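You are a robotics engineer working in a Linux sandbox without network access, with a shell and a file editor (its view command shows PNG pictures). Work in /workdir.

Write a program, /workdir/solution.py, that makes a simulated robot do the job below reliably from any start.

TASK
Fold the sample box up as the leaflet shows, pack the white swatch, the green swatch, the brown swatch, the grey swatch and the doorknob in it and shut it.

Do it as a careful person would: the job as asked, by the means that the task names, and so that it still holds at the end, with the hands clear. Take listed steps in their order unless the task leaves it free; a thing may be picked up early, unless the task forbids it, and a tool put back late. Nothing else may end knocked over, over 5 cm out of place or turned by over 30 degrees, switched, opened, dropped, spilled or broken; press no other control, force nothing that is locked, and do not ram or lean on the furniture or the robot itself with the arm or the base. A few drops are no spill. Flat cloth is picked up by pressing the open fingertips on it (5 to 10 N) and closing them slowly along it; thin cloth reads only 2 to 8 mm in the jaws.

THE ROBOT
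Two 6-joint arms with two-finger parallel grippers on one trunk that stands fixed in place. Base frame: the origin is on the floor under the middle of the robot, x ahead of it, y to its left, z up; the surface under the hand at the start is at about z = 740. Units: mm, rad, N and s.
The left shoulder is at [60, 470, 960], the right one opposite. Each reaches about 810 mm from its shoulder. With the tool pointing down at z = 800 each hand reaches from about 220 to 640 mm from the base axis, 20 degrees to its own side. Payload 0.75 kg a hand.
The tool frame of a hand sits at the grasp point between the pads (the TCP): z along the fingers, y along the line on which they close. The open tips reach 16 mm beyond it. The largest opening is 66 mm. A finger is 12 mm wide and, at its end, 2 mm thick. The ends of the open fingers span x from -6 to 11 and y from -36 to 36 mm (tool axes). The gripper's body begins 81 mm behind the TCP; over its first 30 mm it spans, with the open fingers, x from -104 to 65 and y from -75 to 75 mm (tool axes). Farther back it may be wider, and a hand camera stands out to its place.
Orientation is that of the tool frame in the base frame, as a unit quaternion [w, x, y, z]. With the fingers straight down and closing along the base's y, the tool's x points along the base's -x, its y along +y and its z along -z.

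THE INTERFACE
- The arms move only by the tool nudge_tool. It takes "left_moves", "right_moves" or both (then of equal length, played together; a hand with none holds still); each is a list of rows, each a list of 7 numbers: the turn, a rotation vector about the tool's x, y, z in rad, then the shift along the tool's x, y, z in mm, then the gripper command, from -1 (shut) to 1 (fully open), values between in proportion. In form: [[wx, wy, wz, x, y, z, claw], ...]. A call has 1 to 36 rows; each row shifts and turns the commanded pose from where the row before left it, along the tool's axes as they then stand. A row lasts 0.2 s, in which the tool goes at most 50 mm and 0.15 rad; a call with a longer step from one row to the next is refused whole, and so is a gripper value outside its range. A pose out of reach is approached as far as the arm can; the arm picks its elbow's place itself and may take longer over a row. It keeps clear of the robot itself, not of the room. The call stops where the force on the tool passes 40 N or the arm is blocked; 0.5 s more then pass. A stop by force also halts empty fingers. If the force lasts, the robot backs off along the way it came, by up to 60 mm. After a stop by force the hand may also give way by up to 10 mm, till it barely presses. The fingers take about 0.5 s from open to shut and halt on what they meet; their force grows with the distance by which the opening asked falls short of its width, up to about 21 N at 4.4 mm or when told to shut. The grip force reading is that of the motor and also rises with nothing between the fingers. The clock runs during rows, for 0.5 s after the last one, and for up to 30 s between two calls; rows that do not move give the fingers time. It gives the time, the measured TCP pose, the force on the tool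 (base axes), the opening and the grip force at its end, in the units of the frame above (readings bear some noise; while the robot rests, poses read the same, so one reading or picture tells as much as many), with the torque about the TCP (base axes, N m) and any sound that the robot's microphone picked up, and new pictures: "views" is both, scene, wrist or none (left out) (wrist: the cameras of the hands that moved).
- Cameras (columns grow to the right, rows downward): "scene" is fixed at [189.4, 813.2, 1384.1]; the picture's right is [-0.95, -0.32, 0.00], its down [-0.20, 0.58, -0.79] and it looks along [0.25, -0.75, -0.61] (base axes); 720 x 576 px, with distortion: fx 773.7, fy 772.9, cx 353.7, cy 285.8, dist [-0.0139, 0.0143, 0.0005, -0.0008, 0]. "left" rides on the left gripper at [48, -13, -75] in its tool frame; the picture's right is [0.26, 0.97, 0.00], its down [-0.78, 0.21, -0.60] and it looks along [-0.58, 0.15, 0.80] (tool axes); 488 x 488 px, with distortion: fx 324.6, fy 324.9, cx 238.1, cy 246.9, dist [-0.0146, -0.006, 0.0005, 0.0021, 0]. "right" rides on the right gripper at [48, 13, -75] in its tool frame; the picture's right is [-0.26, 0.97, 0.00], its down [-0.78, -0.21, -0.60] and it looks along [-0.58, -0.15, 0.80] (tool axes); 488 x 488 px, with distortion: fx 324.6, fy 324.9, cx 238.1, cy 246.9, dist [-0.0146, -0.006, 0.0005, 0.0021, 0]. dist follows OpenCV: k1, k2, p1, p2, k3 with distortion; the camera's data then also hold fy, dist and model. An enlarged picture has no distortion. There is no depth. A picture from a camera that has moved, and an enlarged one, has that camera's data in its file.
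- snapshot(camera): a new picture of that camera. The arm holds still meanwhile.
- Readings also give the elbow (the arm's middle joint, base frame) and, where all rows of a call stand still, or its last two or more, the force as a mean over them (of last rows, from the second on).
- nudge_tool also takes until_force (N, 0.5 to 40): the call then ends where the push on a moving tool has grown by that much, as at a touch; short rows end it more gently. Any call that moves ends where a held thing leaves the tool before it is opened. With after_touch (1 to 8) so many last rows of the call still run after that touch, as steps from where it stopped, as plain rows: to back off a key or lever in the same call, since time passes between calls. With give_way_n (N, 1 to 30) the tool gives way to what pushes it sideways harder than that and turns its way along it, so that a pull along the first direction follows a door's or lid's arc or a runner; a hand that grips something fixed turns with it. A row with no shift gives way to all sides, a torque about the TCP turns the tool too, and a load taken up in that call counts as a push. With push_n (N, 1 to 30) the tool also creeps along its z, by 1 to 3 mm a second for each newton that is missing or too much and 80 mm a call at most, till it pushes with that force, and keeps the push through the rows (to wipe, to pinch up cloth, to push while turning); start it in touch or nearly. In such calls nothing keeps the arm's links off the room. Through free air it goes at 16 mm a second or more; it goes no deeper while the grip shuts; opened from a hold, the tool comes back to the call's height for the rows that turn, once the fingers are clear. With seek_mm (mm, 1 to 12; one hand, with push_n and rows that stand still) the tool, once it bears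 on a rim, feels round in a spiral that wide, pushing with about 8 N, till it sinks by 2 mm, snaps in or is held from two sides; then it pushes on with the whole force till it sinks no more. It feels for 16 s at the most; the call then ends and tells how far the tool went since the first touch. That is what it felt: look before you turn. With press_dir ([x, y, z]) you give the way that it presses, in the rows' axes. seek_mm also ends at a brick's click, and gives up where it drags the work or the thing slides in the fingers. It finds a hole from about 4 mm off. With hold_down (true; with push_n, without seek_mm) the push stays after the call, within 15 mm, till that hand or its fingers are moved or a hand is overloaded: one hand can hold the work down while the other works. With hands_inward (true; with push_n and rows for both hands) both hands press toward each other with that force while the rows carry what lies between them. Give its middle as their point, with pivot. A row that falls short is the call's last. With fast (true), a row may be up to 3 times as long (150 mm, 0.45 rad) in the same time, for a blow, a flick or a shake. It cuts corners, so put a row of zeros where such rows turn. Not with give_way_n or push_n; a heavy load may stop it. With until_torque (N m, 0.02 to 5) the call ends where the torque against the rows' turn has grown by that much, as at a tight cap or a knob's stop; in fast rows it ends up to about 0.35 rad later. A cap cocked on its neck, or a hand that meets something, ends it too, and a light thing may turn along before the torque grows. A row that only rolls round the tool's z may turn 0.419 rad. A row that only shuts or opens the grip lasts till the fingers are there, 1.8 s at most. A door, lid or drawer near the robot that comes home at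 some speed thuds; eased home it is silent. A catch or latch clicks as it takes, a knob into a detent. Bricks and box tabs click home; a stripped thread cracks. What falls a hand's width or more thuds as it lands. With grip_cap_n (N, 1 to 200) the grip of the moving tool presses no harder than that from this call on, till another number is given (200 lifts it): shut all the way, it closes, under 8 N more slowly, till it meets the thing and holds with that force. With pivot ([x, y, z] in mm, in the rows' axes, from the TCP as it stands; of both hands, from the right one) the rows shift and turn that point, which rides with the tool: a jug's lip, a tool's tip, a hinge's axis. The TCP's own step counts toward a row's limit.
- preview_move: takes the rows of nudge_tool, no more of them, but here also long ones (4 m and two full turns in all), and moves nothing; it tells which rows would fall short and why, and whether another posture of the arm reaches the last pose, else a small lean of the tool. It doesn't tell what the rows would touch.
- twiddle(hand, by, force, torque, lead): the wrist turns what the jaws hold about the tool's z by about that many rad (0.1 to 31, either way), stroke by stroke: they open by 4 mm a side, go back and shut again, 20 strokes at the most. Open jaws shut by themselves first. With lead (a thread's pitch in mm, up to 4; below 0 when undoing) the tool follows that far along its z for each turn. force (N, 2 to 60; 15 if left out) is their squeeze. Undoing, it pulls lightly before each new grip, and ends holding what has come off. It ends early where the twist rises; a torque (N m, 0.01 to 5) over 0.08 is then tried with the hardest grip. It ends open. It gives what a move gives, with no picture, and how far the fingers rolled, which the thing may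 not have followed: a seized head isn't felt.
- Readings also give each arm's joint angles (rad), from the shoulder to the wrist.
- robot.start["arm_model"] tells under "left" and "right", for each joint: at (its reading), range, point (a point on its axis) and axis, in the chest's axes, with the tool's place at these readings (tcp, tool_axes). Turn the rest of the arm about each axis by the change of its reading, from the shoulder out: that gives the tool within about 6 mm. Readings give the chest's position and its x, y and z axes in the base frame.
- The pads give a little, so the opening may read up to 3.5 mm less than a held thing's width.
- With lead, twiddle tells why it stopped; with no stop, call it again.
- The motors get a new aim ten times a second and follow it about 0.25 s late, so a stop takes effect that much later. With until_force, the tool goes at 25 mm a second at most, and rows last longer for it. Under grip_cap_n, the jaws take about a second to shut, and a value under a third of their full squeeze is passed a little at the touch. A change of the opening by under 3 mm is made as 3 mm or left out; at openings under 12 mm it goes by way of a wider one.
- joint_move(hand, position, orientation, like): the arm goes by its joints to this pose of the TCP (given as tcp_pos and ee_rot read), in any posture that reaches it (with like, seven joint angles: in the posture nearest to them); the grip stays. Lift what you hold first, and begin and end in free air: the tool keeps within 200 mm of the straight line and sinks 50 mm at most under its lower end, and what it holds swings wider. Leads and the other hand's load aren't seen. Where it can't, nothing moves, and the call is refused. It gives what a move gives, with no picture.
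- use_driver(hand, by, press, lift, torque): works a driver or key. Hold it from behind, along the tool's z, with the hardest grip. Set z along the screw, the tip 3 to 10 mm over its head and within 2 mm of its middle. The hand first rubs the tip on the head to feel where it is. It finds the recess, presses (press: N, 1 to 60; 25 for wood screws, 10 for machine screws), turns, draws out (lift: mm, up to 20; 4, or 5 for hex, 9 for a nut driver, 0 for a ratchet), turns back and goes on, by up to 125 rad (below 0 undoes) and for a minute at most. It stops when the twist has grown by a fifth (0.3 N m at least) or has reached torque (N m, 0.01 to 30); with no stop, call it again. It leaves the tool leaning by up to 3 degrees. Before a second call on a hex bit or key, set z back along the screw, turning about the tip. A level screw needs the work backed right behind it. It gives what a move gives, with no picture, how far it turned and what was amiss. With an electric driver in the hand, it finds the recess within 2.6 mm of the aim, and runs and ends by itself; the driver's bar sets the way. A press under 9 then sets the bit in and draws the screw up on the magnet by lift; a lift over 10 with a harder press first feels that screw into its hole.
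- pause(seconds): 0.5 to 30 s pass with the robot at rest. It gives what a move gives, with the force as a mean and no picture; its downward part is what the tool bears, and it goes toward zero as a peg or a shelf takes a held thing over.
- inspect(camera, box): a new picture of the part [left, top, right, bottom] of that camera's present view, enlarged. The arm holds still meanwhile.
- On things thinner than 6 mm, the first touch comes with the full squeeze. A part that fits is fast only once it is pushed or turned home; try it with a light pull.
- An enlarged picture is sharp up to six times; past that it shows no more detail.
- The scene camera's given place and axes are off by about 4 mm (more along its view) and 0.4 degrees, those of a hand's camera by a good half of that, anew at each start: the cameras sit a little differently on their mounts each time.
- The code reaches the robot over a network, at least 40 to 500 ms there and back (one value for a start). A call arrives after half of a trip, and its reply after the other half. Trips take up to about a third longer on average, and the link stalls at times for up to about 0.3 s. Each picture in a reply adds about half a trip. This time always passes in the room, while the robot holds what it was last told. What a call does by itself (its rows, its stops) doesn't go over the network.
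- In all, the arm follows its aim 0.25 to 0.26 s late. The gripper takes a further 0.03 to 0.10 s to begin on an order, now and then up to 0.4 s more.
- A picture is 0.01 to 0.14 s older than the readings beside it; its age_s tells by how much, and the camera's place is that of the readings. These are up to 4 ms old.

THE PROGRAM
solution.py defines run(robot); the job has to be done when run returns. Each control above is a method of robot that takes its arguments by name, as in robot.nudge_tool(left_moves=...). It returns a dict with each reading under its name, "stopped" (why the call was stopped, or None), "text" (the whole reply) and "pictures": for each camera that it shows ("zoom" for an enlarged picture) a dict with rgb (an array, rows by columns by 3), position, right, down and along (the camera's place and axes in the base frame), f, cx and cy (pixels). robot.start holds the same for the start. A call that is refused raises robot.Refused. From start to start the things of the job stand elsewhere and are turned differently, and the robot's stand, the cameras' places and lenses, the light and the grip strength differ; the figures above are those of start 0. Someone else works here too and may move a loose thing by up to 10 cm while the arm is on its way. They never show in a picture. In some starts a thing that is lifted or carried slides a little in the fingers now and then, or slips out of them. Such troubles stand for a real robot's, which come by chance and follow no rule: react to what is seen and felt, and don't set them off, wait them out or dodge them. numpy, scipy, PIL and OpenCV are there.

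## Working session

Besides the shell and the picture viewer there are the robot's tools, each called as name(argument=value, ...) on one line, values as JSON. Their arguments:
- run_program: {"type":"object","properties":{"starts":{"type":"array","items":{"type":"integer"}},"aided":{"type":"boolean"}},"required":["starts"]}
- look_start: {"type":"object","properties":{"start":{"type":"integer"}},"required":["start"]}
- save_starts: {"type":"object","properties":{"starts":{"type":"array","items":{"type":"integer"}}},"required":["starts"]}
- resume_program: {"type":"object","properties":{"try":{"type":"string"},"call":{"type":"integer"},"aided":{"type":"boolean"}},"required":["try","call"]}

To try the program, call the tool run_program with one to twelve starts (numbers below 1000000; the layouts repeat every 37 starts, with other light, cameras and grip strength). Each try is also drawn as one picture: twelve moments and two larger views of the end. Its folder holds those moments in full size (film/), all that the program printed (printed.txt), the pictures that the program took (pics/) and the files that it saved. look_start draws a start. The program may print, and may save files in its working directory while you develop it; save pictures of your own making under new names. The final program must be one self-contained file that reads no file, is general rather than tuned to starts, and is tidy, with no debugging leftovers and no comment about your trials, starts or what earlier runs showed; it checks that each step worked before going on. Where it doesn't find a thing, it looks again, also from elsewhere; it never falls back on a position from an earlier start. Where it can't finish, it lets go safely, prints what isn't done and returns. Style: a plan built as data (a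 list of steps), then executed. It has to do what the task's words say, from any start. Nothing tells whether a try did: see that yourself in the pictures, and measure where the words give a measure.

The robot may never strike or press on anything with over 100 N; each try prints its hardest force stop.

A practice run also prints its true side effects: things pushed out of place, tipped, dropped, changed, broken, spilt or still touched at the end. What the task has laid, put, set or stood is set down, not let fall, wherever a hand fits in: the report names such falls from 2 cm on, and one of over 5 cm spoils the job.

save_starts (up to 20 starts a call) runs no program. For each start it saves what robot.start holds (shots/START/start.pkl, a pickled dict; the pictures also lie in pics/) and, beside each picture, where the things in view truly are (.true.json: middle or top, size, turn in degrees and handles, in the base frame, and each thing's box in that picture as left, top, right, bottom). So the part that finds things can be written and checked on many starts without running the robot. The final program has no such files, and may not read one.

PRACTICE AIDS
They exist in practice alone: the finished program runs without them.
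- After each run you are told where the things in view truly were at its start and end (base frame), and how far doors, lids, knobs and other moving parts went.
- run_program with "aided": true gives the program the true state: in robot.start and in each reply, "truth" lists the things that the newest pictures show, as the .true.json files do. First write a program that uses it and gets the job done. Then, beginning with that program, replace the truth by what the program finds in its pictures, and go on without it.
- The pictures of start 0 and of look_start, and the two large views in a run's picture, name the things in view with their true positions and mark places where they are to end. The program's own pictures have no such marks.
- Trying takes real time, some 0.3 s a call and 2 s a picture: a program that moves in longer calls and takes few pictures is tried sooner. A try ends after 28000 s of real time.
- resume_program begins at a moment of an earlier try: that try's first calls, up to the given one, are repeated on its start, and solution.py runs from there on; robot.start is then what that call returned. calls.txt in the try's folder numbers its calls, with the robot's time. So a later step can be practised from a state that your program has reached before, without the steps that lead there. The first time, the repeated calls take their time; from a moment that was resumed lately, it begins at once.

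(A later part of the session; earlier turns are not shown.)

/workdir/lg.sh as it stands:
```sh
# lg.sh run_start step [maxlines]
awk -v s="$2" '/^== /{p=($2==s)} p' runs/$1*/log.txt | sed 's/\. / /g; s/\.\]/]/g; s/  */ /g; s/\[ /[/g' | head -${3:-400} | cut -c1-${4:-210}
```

run_program(starts=[115,121,101,114,106], aided=true)

```text
start 115: the program ran to its end; ended at 239 s after 162 calls; force stops 0; side effects: none; picture: runs/075_start115/film.png
truly, at the start (base frame, mm): sample box middle [484.0, 71.0, 741.0], turned 157.0 degrees; white swatch middle [312.0, 304.0, 749.0], turned -2.0 degrees; sample box inside top [484.0, 70.0, 743.0], turned 157.0 degrees; green swatch middle [417.0, 392.0, 749.0], turned -6.0 degrees; brown swatch middle [536.0, 405.0, 749.0], turned -44.0 degrees; grey swatch middle [391.0, -368.0, 749.0], turned 113.0 degrees; doorknob middle [586.0, -402.0, 751.0], turned -33.0 degrees; sample box right lid wing middle [280.0, -94.0, 741.0], turned to 0.0 degrees (shut 90.0, open 0.0); sample box lid middle [393.0, -139.0, 741.0], turned to 0.0 degrees (shut 90.0, open 0.0); sample box right back ear middle [317.0, 16.0, 741.0], turned to 0.0 degrees (shut 90.0, open 0.0); sample box back wall middle [438.0, -37.0, 741.0], turned to -0.0 degrees (shut 90.0, open 0.0); sample box lid flap middle [351.0, -238.0, 741.0], turned to 0.0 degrees (shut 90.0, open 0.0); sample box right side middle [363.0, 124.0, 741.0], turned to 0.0 degrees (shut 90.0, open 0.0); sample box left lid wing middle [504.0, -191.0, 741.0], turned to 0.0 degrees (shut 90.0, open 0.0); sample box left back ear middle [559.0, -88.0, 741.0], turned to 0.0 degrees (shut 90.0, open 0.0); sample box right front ear middle [410.0, 231.0,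 741.0], turned to -0.0 degrees (shut 90.0, open 0.0)
truly, at the end (base frame, mm): sample box middle [492.0, 70.0, 742.0], turned 158.0 degrees; white swatch middle [312.0, 304.0, 749.0], turned -2.0 degrees; sample box inside top [491.0, 69.0, 743.0], turned 158.0 degrees; green swatch middle [417.0, 392.0, 749.0], turned -6.0 degrees; brown swatch middle [536.0, 405.0, 749.0], turned -44.0 degrees; grey swatch middle [391.0, -368.0, 749.0], turned 113.0 degrees; doorknob middle [586.0, -402.0, 751.0], turned -33.0 degrees; sample box right back ear middle [326.0, 10.0, 742.0], turned to 0.2 degrees (shut 90.0, open 0.0); sample box right side middle [369.0, 119.0, 742.0], turned to 0.0 degrees (shut 90.0, open 0.0); sample box back wall middle [448.0, -39.0, 742.0], turned to 0.0 degrees (shut 90.0, open 0.0); sample box right lid wing middle [293.0, -101.0, 742.0], turned to 0.0 degrees (shut 90.0, open 0.0); sample box right front ear middle [412.0, 228.0, 742.0], turned to 0.0 degrees (shut 90.0, open 0.0); sample box lid middle [407.0, -143.0, 741.0], turned to -0.0 degrees (shut 90.0, open 0.0); sample box front wall middle [535.0, 179.0, 742.0], turned to 0.0 degrees (shut 90.0, open 0.0); sample box wall top middle [546.0, 206.0, 742.0], turned to -0.0 degrees (shut 90.0, open 0.0); sample box left back ear middle [571.0, -87.0, 742.0], turned to 0.0 degrees (shut 90.0, open 0.0)
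truly, parts that move: sample box right lid wing turns from 90 (shut) to 0 (open) degrees: 0 at the start, 0 to 0 on the way, 0 at the end; sample box lid turns from 90 (shut) to 0 (open) degrees: 0 at the start, -0.1 to 0 on the way, -0 at the end; sample box right back ear turns from 90 (shut) to 0 (open) degrees: 0 at the start, 0 to 0.2 on the way, 0.2 at the end; sample box back wall turns from 90 (shut) to 0 (open) degrees: -0 at the start, -0 to 0.1 on the way, 0 at the end; sample box lid flap turns from 90 (shut) to 0 (open) degrees: 0 at the start, 0 to 0 on the way, 0 at the end; sample box right side turns from 90 (shut) to 0 (open) degrees: 0 at the start, 0 to 12.4 on the way, 0 at the end; sample box left lid wing turns from 90 (shut) to 0 (open) degrees: 0 at the start, 0 to 0 on the way, 0 at the end; sample box left back ear turns from 90 (shut) to 0 (open) degrees: 0 at the start, 0 to 0 on the way, 0 at the end

start 121: the program ran to its end; ended at 250 s after 162 calls; force stops 0; side effects: none; picture: runs/075_start121/film.png
truly, at the start (base frame, mm): sample box middle [416.0, 82.0, 741.0], turned 152.0 degrees; white swatch middle [298.0, 438.0, 749.0], turned 47.0 degrees; sample box inside top [415.0, 80.0, 743.0], turned 152.0 degrees; green swatch middle [250.0, 271.0, 749.0], turned 71.0 degrees; brown swatch middle [483.0, 398.0, 749.0], turned -129.0 degrees; grey swatch middle [582.0, -405.0, 749.0], turned -110.0 degrees; doorknob middle [272.0, -370.0, 751.0], turned -65.0 degrees; sample box lid middle [310.0, -122.0, 741.0], turned to 0.0 degrees (shut 90.0, open 0.0); sample box right lid wing middle [200.0, -68.0, 741.0], turned to 0.0 degrees (shut 90.0, open 0.0); sample box back wall middle [362.0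, -22.0, 741.0], turned to -0.0 degrees (shut 90.0, open 0.0); sample box right back ear middle [245.0, 39.0, 741.0], turned to 0.0 degrees (shut 90.0, open 0.0); sample box right side middle [299.0, 143.0, 741.0], turned to 0.0 degrees (shut 90.0, open 0.0); sample box lid flap middle [260.0, -217.0, 741.0], turned to 0.0 degrees (shut 90.0, open 0.0); sample box right front ear middle [353.0, 247.0, 741.0], turned to -0.0 degrees (shut 90.0, open 0.0); sample box left lid wing middle [417.0, -181.0, 741.0], turned to 0.0 degrees (shut 90.0, open 0.0); sample box left back ear middle [479.0, -83.0, 741.0], turned to 0.0 degrees (shut 90.0, open 0.0)
truly, at the end (base frame, mm): sample box middle [391.0, 90.0, 742.0], turned 144.0 degrees; white swatch middle [298.0, 438.0, 749.0], turned 47.0 degrees; sample box inside top [391.0, 88.0, 743.0], turned 144.0 degrees; green swatch middle [250.0, 271.0, 749.0], turned 71.0 degrees; brown swatch middle [483.0, 398.0, 749.0], turned -129.0 degrees; grey swatch middle [582.0, -405.0, 749.0], turned -110.0 degrees; doorknob middle [272.0, -370.0, 751.0], turned -65.0 degrees; sample box left side middle [499.0, 12.0, 742.0], turned to 0.0 degrees (shut 90.0, open 0.0); sample box left back ear middle [430.0, -82.0, 742.0], turned to 0.1 degrees (shut 90.0, open 0.0); sample box back wall middle [323.0, -6.0, 741.0], turned to -0.0 degrees (shut 90.0, open 0.0); sample box left front ear middle [567.0, 108.0, 742.0], turned to 0.0 degrees (shut 90.0, open 0.0); sample box left lid wing middle [354.0, -170.0, 742.0], turned to 0.0 degrees (shut 90.0, open 0.0); sample box lid middle [257.0, -96.0, 741.0], turned to -0.0 degrees (shut 90.0, open 0.0); sample box front wall middle [460.0, 185.0, 742.0], turned to 0.0 degrees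 (shut 90.0, open 0.0); sample box wall top middle [477.0, 208.0, 742.0], turned to -0.0 degrees (shut 90.0, open 0.0); leaflet middle [722.0, -94.0, 873.0], turned -90.0 degrees
truly, parts that move: sample box lid turns from 90 (shut) to 0 (open) degrees: 0 at the start, 0 to 0 on the way, -0 at the end; sample box right lid wing turns from 90 (shut) to 0 (open) degrees: 0 at the start, 0 to 0 on the way, 0 at the end; sample box back wall turns from 90 (shut) to 0 (open) degrees: -0 at the start, -0 to -0 on the way, -0 at the end; sample box right back ear turns from 90 (shut) to 0 (open) degrees: 0 at the start, 0 to 0 on the way, 0 at the end; sample box right side turns from 90 (shut) to 0 (open) degrees: 0 at the start, 0 to 0 on the way, 0 at the end; sample box lid flap turns from 90 (shut) to 0 (open) degrees: 0 at the start, 0 to 0 on the way, 0 at the end; sample box right front ear turns from 90 (shut) to 0 (open) degrees: -0 at the start, -0 to -0 on the way, -0 at the end; sample box left lid wing turns from 90 (shut) to 0 (open) degrees: 0 at the start, 0 to 0 on the way, 0 at the end

start 101: the program ran to its end; ended at 246 s after 163 calls; force stops 0; side effects: none; picture: runs/075_start101/film.png
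truly, at the start (base frame, mm): sample box middle [382.0, 25.0, 741.0], turned 143.0 degrees; white swatch middle [284.0, 307.0, 749.0], turned 26.0 degrees; sample box inside top [381.0, 24.0, 743.0], turned 143.0 degrees; green swatch middle [305.0, 424.0, 749.0], turned 96.0 degrees; brown swatch middle [516.0, 312.0, 749.0], turned 167.0 degrees; grey swatch middle [359.0, -369.0, 749.0], turned 167.0 degrees; doorknob middle [324.0, -442.0, 751.0], turned 27.0 degrees; sample box right front ear middle [347.0, 198.0, 741.0], turned to -0.0 degrees (shut 90.0, open 0.0); sample box right side middle [276.0, 104.0, 741.0], turned to 0.0 degrees (shut 90.0, open 0.0); sample box front wall middle [452.0, 119.0, 741.0], turned to -0.0 degrees (shut 90.0, open 0.0); sample box wall top middle [470.0, 142.0, 741.0], turned to -0.0 degrees (shut 90.0, open 0.0); sample box inner wall middle [487.0, 165.0, 741.0], turned to -0.0 degrees (shut 90.0, open 0.0); sample box right back ear middle [207.0, 10.0, 741.0], turned to 0.0 degrees (shut 90.0, open 0.0); sample box back wall middle [312.0, -69.0, 741.0], turned to -0.0 degrees (shut 90.0, open 0.0); sample box lid middle [245.0, -159.0, 741.0], turned to 0.0 degrees (shut 90.0, open 0.0); sample box left back ear middle [419.0, -147.0, 741.0], turned to 0.0 degrees (shut 90.0, open 0.0)
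truly, at the end (base frame, mm): sample box middle [361.0, 41.0, 742.0], turned 142.0 degrees; white swatch middle [284.0, 307.0, 749.0], turned 26.0 degrees; green swatch middle [305.0, 424.0, 749.0], turned 96.0 degrees; brown swatch middle [516.0, 312.0, 749.0], turned 167.0 degrees; grey swatch middle [359.0, -369.0, 749.0], turned 167.0 degrees; doorknob middle [324.0, -442.0, 751.0], turned 27.0 degrees; sample box left side middle [465.0, -41.0, 742.0], turned to 0.1 degrees (shut 90.0, open 0.0); sample box left back ear middle [393.0, -133.0, 742.0], turned to 0.1 degrees (shut 90.0, open 0.0); sample box back wall middle [289.0, -51.0, 742.0], turned to 0.0 degrees (shut 90.0, open 0.0); sample box left front ear middle [538.0, 51.0, 742.0], turned to 0.0 degrees (shut 90.0, open 0.0); sample box left lid wing middle [313.0, -218.0, 742.0], turned to 0.0 degrees (shut 90.0, open 0.0); sample box front wall middle [434.0, 133.0, 742.0], turned to 0.1 degrees (shut 90.0, open 0.0); sample box lid middle [219.0, -139.0, 742.0], turned to -0.0 degrees (shut 90.0, open 0.0); sample box wall top middle [452.0, 155.0, 742.0], turned to -0.0 degrees (shut 90.0, open 0.0); sample box inner wall middle [470.0, 178.0, 742.0], turned to -0.0 degrees (shut 90.0, open 0.0); sample box right front ear middle [331.0, 215.0, 742.0], turned to 0.0 degrees (shut 90.0, open 0.0)
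truly, parts that move: sample box right front ear turns from 90 (shut) to 0 (open) degrees: -0 at the start, -0 to -0 on the way, 0 at the end; sample box right side turns from 90 (shut) to 0 (open) degrees: 0 at the start, 0 to 0 on the way, 0 at the end; sample box front wall turns from 90 (shut) to 0 (open) degrees: -0 at the start, -0 to 0.1 on the way, 0.1 at the end; sample box wall top turns from 90 (shut) to 0 (open) degrees: -0 at the start, -0 to -0 on the way, -0 at the end; sample box inner wall turns from 90 (shut) to 0 (open) degrees: -0 at the start, -0 to -0 on the way, -0 at the end; sample box right back ear turns from 90 (shut) to 0 (open) degrees: 0 at the start, 0 to 0 on the way, 0 at the end; sample box back wall turns from 90 (shut) to 0 (open) degrees: -0 at the start, -0 to -0 on the way, 0 at the end; sample box lid turns from 90 (shut) to 0 (open) degrees: 0 at the start, 0 to 0 on the way, -0 at the end

start 114: the program ran to its end; ended at 314 s after 162 calls; force stops 0; side effects: none; picture: runs/075_start114/film.png
truly, at the start (base frame, mm): sample box middle [416.0, -13.0, 741.0], turned 173.0 degrees; white swatch middle [418.0, 396.0, 749.0], turned -16.0 degrees; sample box inside top [415.0, -15.0, 743.0], turned 173.0 degrees; green swatch middle [283.0, 302.0, 749.0], turned 141.0 degrees; brown swatch middle [622.0, 206.0, 749.0], turned 146.0 degrees; grey swatch middle [475.0, -541.0, 749.0], turned 113.0 degrees; doorknob middle [312.0, -413.0, 751.0], turned 59.0 degrees; sample box right front ear middle [299.0, 119.0, 741.0], turned to -0.0 degrees (shut 90.0, open 0.0); sample box right back ear middle [271.0, -113.0, 741.0], turned to 0.0 degrees (shut 90.0, open 0.0); sample box back wall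 middle [402.0, -129.0, 741.0], turned to -0.0 degrees (shut 90.0, open 0.0); sample box front wall middle [430.0, 104.0, 741.0], turned to -0.0 degrees (shut 90.0, open 0.0); sample box wall top middle [433.0, 132.0, 741.0], turned to -0.0 degrees (shut 90.0, open 0.0); sample box inner wall middle [437.0, 160.0, 741.0], turned to -0.0 degrees (shut 90.0, open 0.0); sample box right side middle [284.0, 3.0, 741.0], turned to 0.0 degrees (shut 90.0, open 0.0); sample box right lid wing middle [267.0, -229.0, 741.0], turned to 0.0 degrees (shut 90.0, open 0.0); sample box lid middle [388.0, -241.0, 741.0], turned to 0.0 degrees (shut 90.0, open 0.0)
truly, at the end (base frame, mm): sample box middle [460.0, 1.0, 742.0], turned 174.0 degrees; white swatch middle [418.0, 396.0, 749.0], turned -16.0 degrees; sample box inside top [459.0, -1.0, 743.0], turned 174.0 degrees; green swatch middle [283.0, 302.0, 749.0], turned 141.0 degrees; brown swatch middle [622.0, 206.0, 749.0], turned 146.0 degrees; grey swatch middle [475.0, -541.0, 749.0], turned 113.0 degrees; doorknob middle [312.0, -413.0, 751.0], turned 59.0 degrees; sample box right back ear middle [317.0, -102.0, 742.0], turned to 0.2 degrees (shut 90.0, open 0.0); sample box right side middle [328.0, 14.0, 742.0], turned to 0.0 degrees (shut 90.0, open 0.0); sample box back wall middle [448.0, -116.0, 742.0], turned to 0.0 degrees (shut 90.0, open 0.0); sample box right lid wing middle [315.0, -219.0, 742.0], turned to 0.0 degrees (shut 90.0, open 0.0); sample box right front ear middle [340.0, 131.0, 742.0], turned to 0.0 degrees (shut 90.0, open 0.0); sample box lid middle [437.0, -227.0, 741.0], turned to -0.0 degrees (shut 90.0, open 0.0); sample box front wall middle [471.0, 117.0, 742.0], turned to 0.0 degrees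 (shut 90.0, open 0.0); sample box wall top middle [474.0, 146.0, 742.0], turned to -0.0 degrees (shut 90.0, open 0.0); sample box left back ear middle [579.0, -129.0, 742.0], turned to 0.0 degrees (shut 90.0, open 0.0)
truly, parts that move: sample box right front ear turns from 90 (shut) to 0 (open) degrees: -0 at the start, -0 to -0 on the way, 0 at the end; sample box right back ear turns from 90 (shut) to 0 (open) degrees: 0 at the start, 0 to 0.2 on the way, 0.2 at the end; sample box back wall turns from 90 (shut) to 0 (open) degrees: -0 at the start, -0 to -0 on the way, 0 at the end; sample box front wall turns from 90 (shut) to 0 (open) degrees: -0 at the start, -0 to 0.1 on the way, 0 at the end; sample box wall top turns from 90 (shut) to 0 (open) degrees: -0 at the start, -0 to -0 on the way, -0 at the end; sample box inner wall turns from 90 (shut) to 0 (open) degrees: -0 at the start, -0 to -0 on the way, 0 at the end; sample box right side turns from 90 (shut) to 0 (open) degrees: 0 at the start, 0 to 13.8 on the way, 0 at the end; sample box right lid wing turns from 90 (shut) to 0 (open) degrees: 0 at the start, 0 to 0 on the way, 0 at the end

start 106: the program ran to its end; ended at 250 s after 163 calls; force stops 0; side effects: none; picture: runs/075_start106/film.png
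truly, at the start (base frame, mm): sample box middle [395.0, 26.0, 741.0], turned 163.0 degrees; white swatch middle [417.0, 339.0, 749.0], turned -98.0 degrees; sample box inside top [394.0, 24.0, 743.0], turned 163.0 degrees; green swatch middle [586.0, 224.0, 749.0], turned -74.0 degrees; brown swatch middle [659.0, 382.0, 749.0], turned -87.0 degrees; grey swatch middle [376.0, -442.0, 749.0], turned 142.0 degrees; doorknob middle [559.0, -306.0, 751.0], turned -173.0 degrees; sample box inner wall middle [445.0, 193.0, 741.0], turned to -0.0 degrees (shut 90.0, open 0.0); sample box wall top middle [437.0, 166.0, 741.0], turned to -0.0 degrees (shut 90.0, open 0.0); sample box front wall middle [428.0, 138.0, 741.0], turned to -0.0 degrees (shut 90.0, open 0.0); sample box right front ear middle [302.0, 176.0, 741.0], turned to -0.0 degrees (shut 90.0, open 0.0); sample box left front ear middle [555.0, 100.0, 741.0], turned to -0.0 degrees (shut 90.0, open 0.0); sample box right back ear middle [235.0, -48.0, 741.0], turned to 0.0 degrees (shut 90.0, open 0.0); sample box right side middle [268.0, 63.0, 741.0], turned to 0.0 degrees (shut 90.0, open 0.0); sample box back wall middle [361.0, -87.0, 741.0], turned to -0.0 degrees (shut 90.0, open 0.0); sample box right lid wing middle [211.0, -162.0, 741.0], turned to 0.0 degrees (shut 90.0, open 0.0)
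truly, at the end (base frame, mm): sample box middle [343.0, 32.0, 742.0], turned 157.0 degrees; white swatch middle [417.0, 339.0, 749.0], turned -98.0 degrees; sample box inside top [343.0, 31.0, 743.0], turned 157.0 degrees; green swatch middle [586.0, 224.0, 749.0], turned -74.0 degrees; brown swatch middle [659.0, 382.0, 749.0], turned -87.0 degrees; grey swatch middle [376.0, -442.0, 749.0], turned 142.0 degrees; doorknob middle [559.0, -306.0, 751.0], turned -173.0 degrees; sample box left side middle [465.0, -19.0, 742.0], turned to 0.0 degrees (shut 90.0, open 0.0); sample box left back ear middle [419.0, -127.0, 742.0], turned to 0.1 degrees (shut 90.0, open 0.0); sample box back wall middle [298.0, -76.0, 742.0], turned to 0.0 degrees (shut 90.0, open 0.0); sample box left front ear middle [511.0, 89.0, 742.0], turned to 0.1 degrees (shut 90.0, open 0.0); sample box left lid wing middle [365.0, -230.0, 742.0], turned to 0.0 degrees (shut 90.0, open 0.0); sample box front wall middle [389.0, 140.0, 742.0], turned to 0.1 degrees (shut 90.0, open 0.0); sample box lid middle [254.0, -179.0, 742.0], turned to -0.0 degrees (shut 90.0, open 0.0); sample box wall top middle [400.0, 167.0, 742.0], turned to -0.0 degrees (shut 90.0, open 0.0); sample box inner wall middle [411.0, 193.0, 742.0], turned to -0.0 degrees (shut 90.0, open 0.0)
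truly, parts that move: sample box inner wall turns from 90 (shut) to 0 (open) degrees: -0 at the start, -0 to -0 on the way, -0 at the end; sample box wall top turns from 90 (shut) to 0 (open) degrees: -0 at the start, -0 to -0 on the way, -0 at the end; sample box front wall turns from 90 (shut) to 0 (open) degrees: -0 at the start, -0 to 0.1 on the way, 0.1 at the end; sample box right front ear turns from 90 (shut) to 0 (open) degrees: -0 at the start, -0 to -0 on the way, -0 at the end; sample box left front ear turns from 90 (shut) to 0 (open) degrees: -0 at the start, -0 to 0.1 on the way, 0.1 at the end; sample box right back ear turns from 90 (shut) to 0 (open) degrees: 0 at the start, 0 to 0 on the way, 0 at the end; sample box right side turns from 90 (shut) to 0 (open) degrees: 0 at the start, 0 to 0 on the way, 0 at the end; sample box back wall turns from 90 (shut) to 0 (open) degrees: -0 at the start, -0 to -0 on the way, 0 at the end
```

```bash
cd /workdir && paste <(cut -d' ' -f1-6 runs/075_start115/out.txt) <(for s in 115 121 101 114 106; do cut -d' ' -f7- runs/075_start$s/out.txt | tr -d 'w:' > /tmp/o$s; done; paste -d'|' /tmp/o115 /tmp/o121 /tmp/o101 /tmp/o114 /tmp/o106); head -qn1 runs/075_start{115,121,101,114,106}/out.txt
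```

```text
near side right (-72, -24, -1)	||||
g7 r+0.0 p24 i3 s8 sl1	d8.6 0-2.5 1-7.3 a0|d6.5 0-1.2 1-1.5 a12|d6.4 0-1.1 1-1.3 a12|d8.5 0-4.5 1-4.5 a12|d7.0 0-0.8 1-0.9 a13
g7 r-1.5 p24 i3 s8 sl1	d8.4 0-6.5 1-7.4 a1|d8.0 0-5.9 1-9.9 a0|d7.5 0-5.6 1-9.2 a0|d8.0 0-7.4 1-8.8 a-0|d7.6 0-6.2 1-6.6 a10
g7 r+1.5 p24 i3 s8 sl1	d8.3 0-2.0 1-9.0 a0|d7.7 0-0.8 1-1.1 a13|d9.8 0-1.1 1-7.4 a0|d7.6 0-2.1 1-8.0 a0|d7.4 0-0.9 1-8.9 a0
g10 r+0.0 p24 i3 s8 sl1	d8.5 0-2.4 1-2.3 a12|d9.5 0-3.8 1-4.1 a12|d9.3 0-1.2 1-1.1 a13|d8.0 0-1.7 1-1.6 a13|d7.7 0-0.9 1-1.1 a13
g10 r-1.5 p24 i3 s8 sl1	d9.1 0-8.1 1-8.9 a1|d8.2 0-7.7 1-9.2 a0|d8.7 0-7.1 1-8.6 a0|d7.4 0-6.8 1-9.4 a0|d8.8 0-7.1 1-9.0 a1
g10 r+1.5 p24 i3 s8 sl1	d10.4 0-4.1 1-8.2 a0|d7.1 0+0.2 1-0.2 a14|d8.6 0-0.9 1-8.9 a0|d9.2 0-2.2 1-8.9 a1|d8.2 0-4.1 1-4.3 a13
g7 r+0.0 p24 i3 s8 sl4	d9.4 0-2.4 1-2.4 a11|d9.6 0-1.5 1-1.9 a12|d8.7 0-1.0 1-0.8 a12|d7.9 0-2.0 1-1.9 a14|d9.3 0-1.2 1-1.4 a13
g10 r+0.0 p24 i6 s14 sl4	d9.1 0-3.0 1-3.7 a12|d8.8 0-2.7 1-2.7 a12|d9.6 0-0.5 1-0.7 a13|d7.6 0-1.8 1-2.1 a13|d6.6 0-1.4 1-1.8 a12
g5 r+0.0 p24 i3 s8 sl1	d9.1 0-1.7 1-7.1 a0|d7.4 0+2.3 1-8.0 a1|d7.1 0-1.1 1-7.8 a0|d8.2 0-1.2 1-1.0 a13|d8.8 0-0.2 1-1.3 a12
g7 r+0.0 p24 i6 s14 sl1	d8.8 0-2.5 1-2.3 a12|d7.9 0-2.2 1-2.2 a13|d6.6 0-0.9 1-0.9 a13|d6.8 0-0.9 1-1.3 a13|d7.1 0-0.6 1-0.7 a13
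g13 r+0.0 p26 i8 s14 sl4	d9.6 0-9.0 1-10.7 a11|d8.9 0-5.1 1-6.3 a12|d8.3 0-1.3 1-1.4 a13|d7.3 0-2.2 1-2.4 a12|d7.7 0-4.8 1-8.5 a11
g7 r-3.0 p24 i3 s8 sl1	d8.8 0-6.4 1-7.7 a0|d8.0 0-6.3 1-9.8 a0|d7.9 0-8.0 1-9.0 a-0|d7.8 0-7.6 1-8.6 a-0|d7.7 0-6.0 1-10.0 a0
g10 r-3.0 p24 i6 s14 sl4	d9.6 0-12.3 1-13.1 a-0|d7.1 0-13.0 1-14.5 a-0|d8.8 0-13.7 1-15.0 a-0|d6.5 0-13.1 1-15.0 a-0|d7.5 0-13.3 1-15.5 a-0
g7 r+0.0 p24 i3 s8 sl1	d8.3 0-1.8 1-7.5 a0|d8.6 0-2.5 1-2.5 a12|d8.4 0-1.0 1-1.2 a13|d7.6 0-7.0 1-7.7 a-0|d6.7 0-1.1 1-1.2 a12
near side right (-72, -24, -1)
far side right (60, 18, 1)
far side right (60, 0, 1)
near side right (-72, 0, 1)
far side right (60, 12, 1)
```

```bash
cd /workdir; bash lg.sh 074_start113 9 400 400 | grep "see#\|!!!\|pinch" | cut -c1-130 | head -24
```

```text
 see#50 r none n12 w0 GUESS [23.3 7.8 0.1] fS 77/39~3
 see#51 l ok n33 w5 GUESS [9.5 1.4 0.1] fS 50/39~3
 pinch:1245<turn_ear:1522 l c203 tip[107 129 17] e[0 -2 0] w42.7 f[2 -0 5] box(369,57,12,t0) fS=26 fFE=-2 
 pinch:1246<turn_ear:1522 l c204 tip[104 132 12] e[-3 1 -4] w0.0 f[-1 -0 1] box(369,57,12,t0) fS=30 fFE=-2 
!!! Trying to turn in the far front ear: the fingers have missed the card pinch:1248<turn_ear:1522<carry_out:2216 c204
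 see#52 s ok n69 w0 [3 0.1 0 ] 
 see#53 l ok n120 w0 [4 0.1 -0 ] fS 37/30~3
 see#54 r ok n90 w0 [4.1 -0 0.1] 
 see#55 r ok n42 w0 [5.1 -1.2 0.2] 
 pinch:1245<slide:1293 r c221 tip[-111 -66 27] e[2 1 1] w42.8 f[-1 0 3] 
 pinch:1246<slide:1293 r c222 tip[-112 -66 28] e[0 1 2] w1.9 f[2 4 0] box(371,56,12,t0) nS=77 
 see#56 r ok n53 w0 [4.6 -0.7 -0.4] 
 see#57 r none n13 w0 [4.6 -0.7 -0.4] fS 36/30~3
 see#58 l ok n34 w0 [4.6 -0 -0.5] fS 34/30~2
 pinch:1245<turn_ear:1522 l c234 tip[107 133 17] e[0 3 0] w42.8 f[1 -0 4] box(390,71,10,t0) fS=30 fFE=-2 
 pinch:1246<turn_ear:1522 l c235 tip[106 130 17] e[-1 -0 0] w0.0 f[-8 4 2] box(390,71,10,t0) fS=30 
!!! Trying to turn in the far front ear: the fingers have missed the card pinch:1248<turn_ear:1522<carry_out:2216 c235
 see#59 s ok n85 w0 [4.7 -0.2 -0.5] 
 see#60 l ok n116 w0 [4.2 -0 -0.5] 
 see#61 r ok n93 w0 [4.4 0 -0.5] 
 see#62 r none n13 w0 [4.4 0 -0.5] 
 see#63 l ok n38 w0 [4.8 0.1 -0.6] 
 pinch:1245<turn_ear:1522 l c257 tip[106 129 17] e[-0 -1 0] w42.9 f[2 -1 4] box(389,71,10,t0) fS=30 fFE=-2 
 pinch:1246<turn_ear:1522 l c258 tip[107 130 16] e[-0 -0 -0] w0.0 f[-3 2 1] box(389,71,10,t0) fS=30 
```

```bash
cd /workdir; ls; wc -l src/*.py
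```

```text
__pycache__
boxm.py
build.py
c1.py
c2.py
c3.py
c4.py
cal1.pkl
cal1.py
cal2.pkl
cal2.py
cal3.py
cal4.py
cal5.py
dbg.py
dev.py
dev.sh
dev2.py
dev3.py
dev4.py
dev5.py
dry.py
dry2.py
dryall.sh
e1.py
e2.py
ed.py
fine.txt
fr.py
fr2.py
fr3.py
fr4.py
fr5.py
fv.py
geo.py
harness.py
kin.py
lay.py
lay2.py
lg.sh
mont.py
pics
plat.py
rec
rect.py
rig.py
rig0.py
runs
shots
sol.py
sol_ctx13a.py
solution.py
src
st.sh
start0
strokes.py
t1.py
t10.py
t11.py
t12.py
t13.py
t14.py
t15.py
t16.py
t17.py
t18.py
t19.py
t2.py
t20.py
t21.py
t22.py
t23.py
t3.py
t4.py
t5.py
t6.py
t7.py
t8.py
t9.py
top.py
variant.txt
vis.py
   129 src/a_geometry.py
   105 src/b_box.py
   222 src/c_arm.py
   286 src/d_sight.py
   124 src/d_things.py
   338 src/e_rig.py
   565 src/f_fold.py
   135 src/g_lid.py
   233 src/h_pack.py
    97 src/z_plan.py
  2234 total
```

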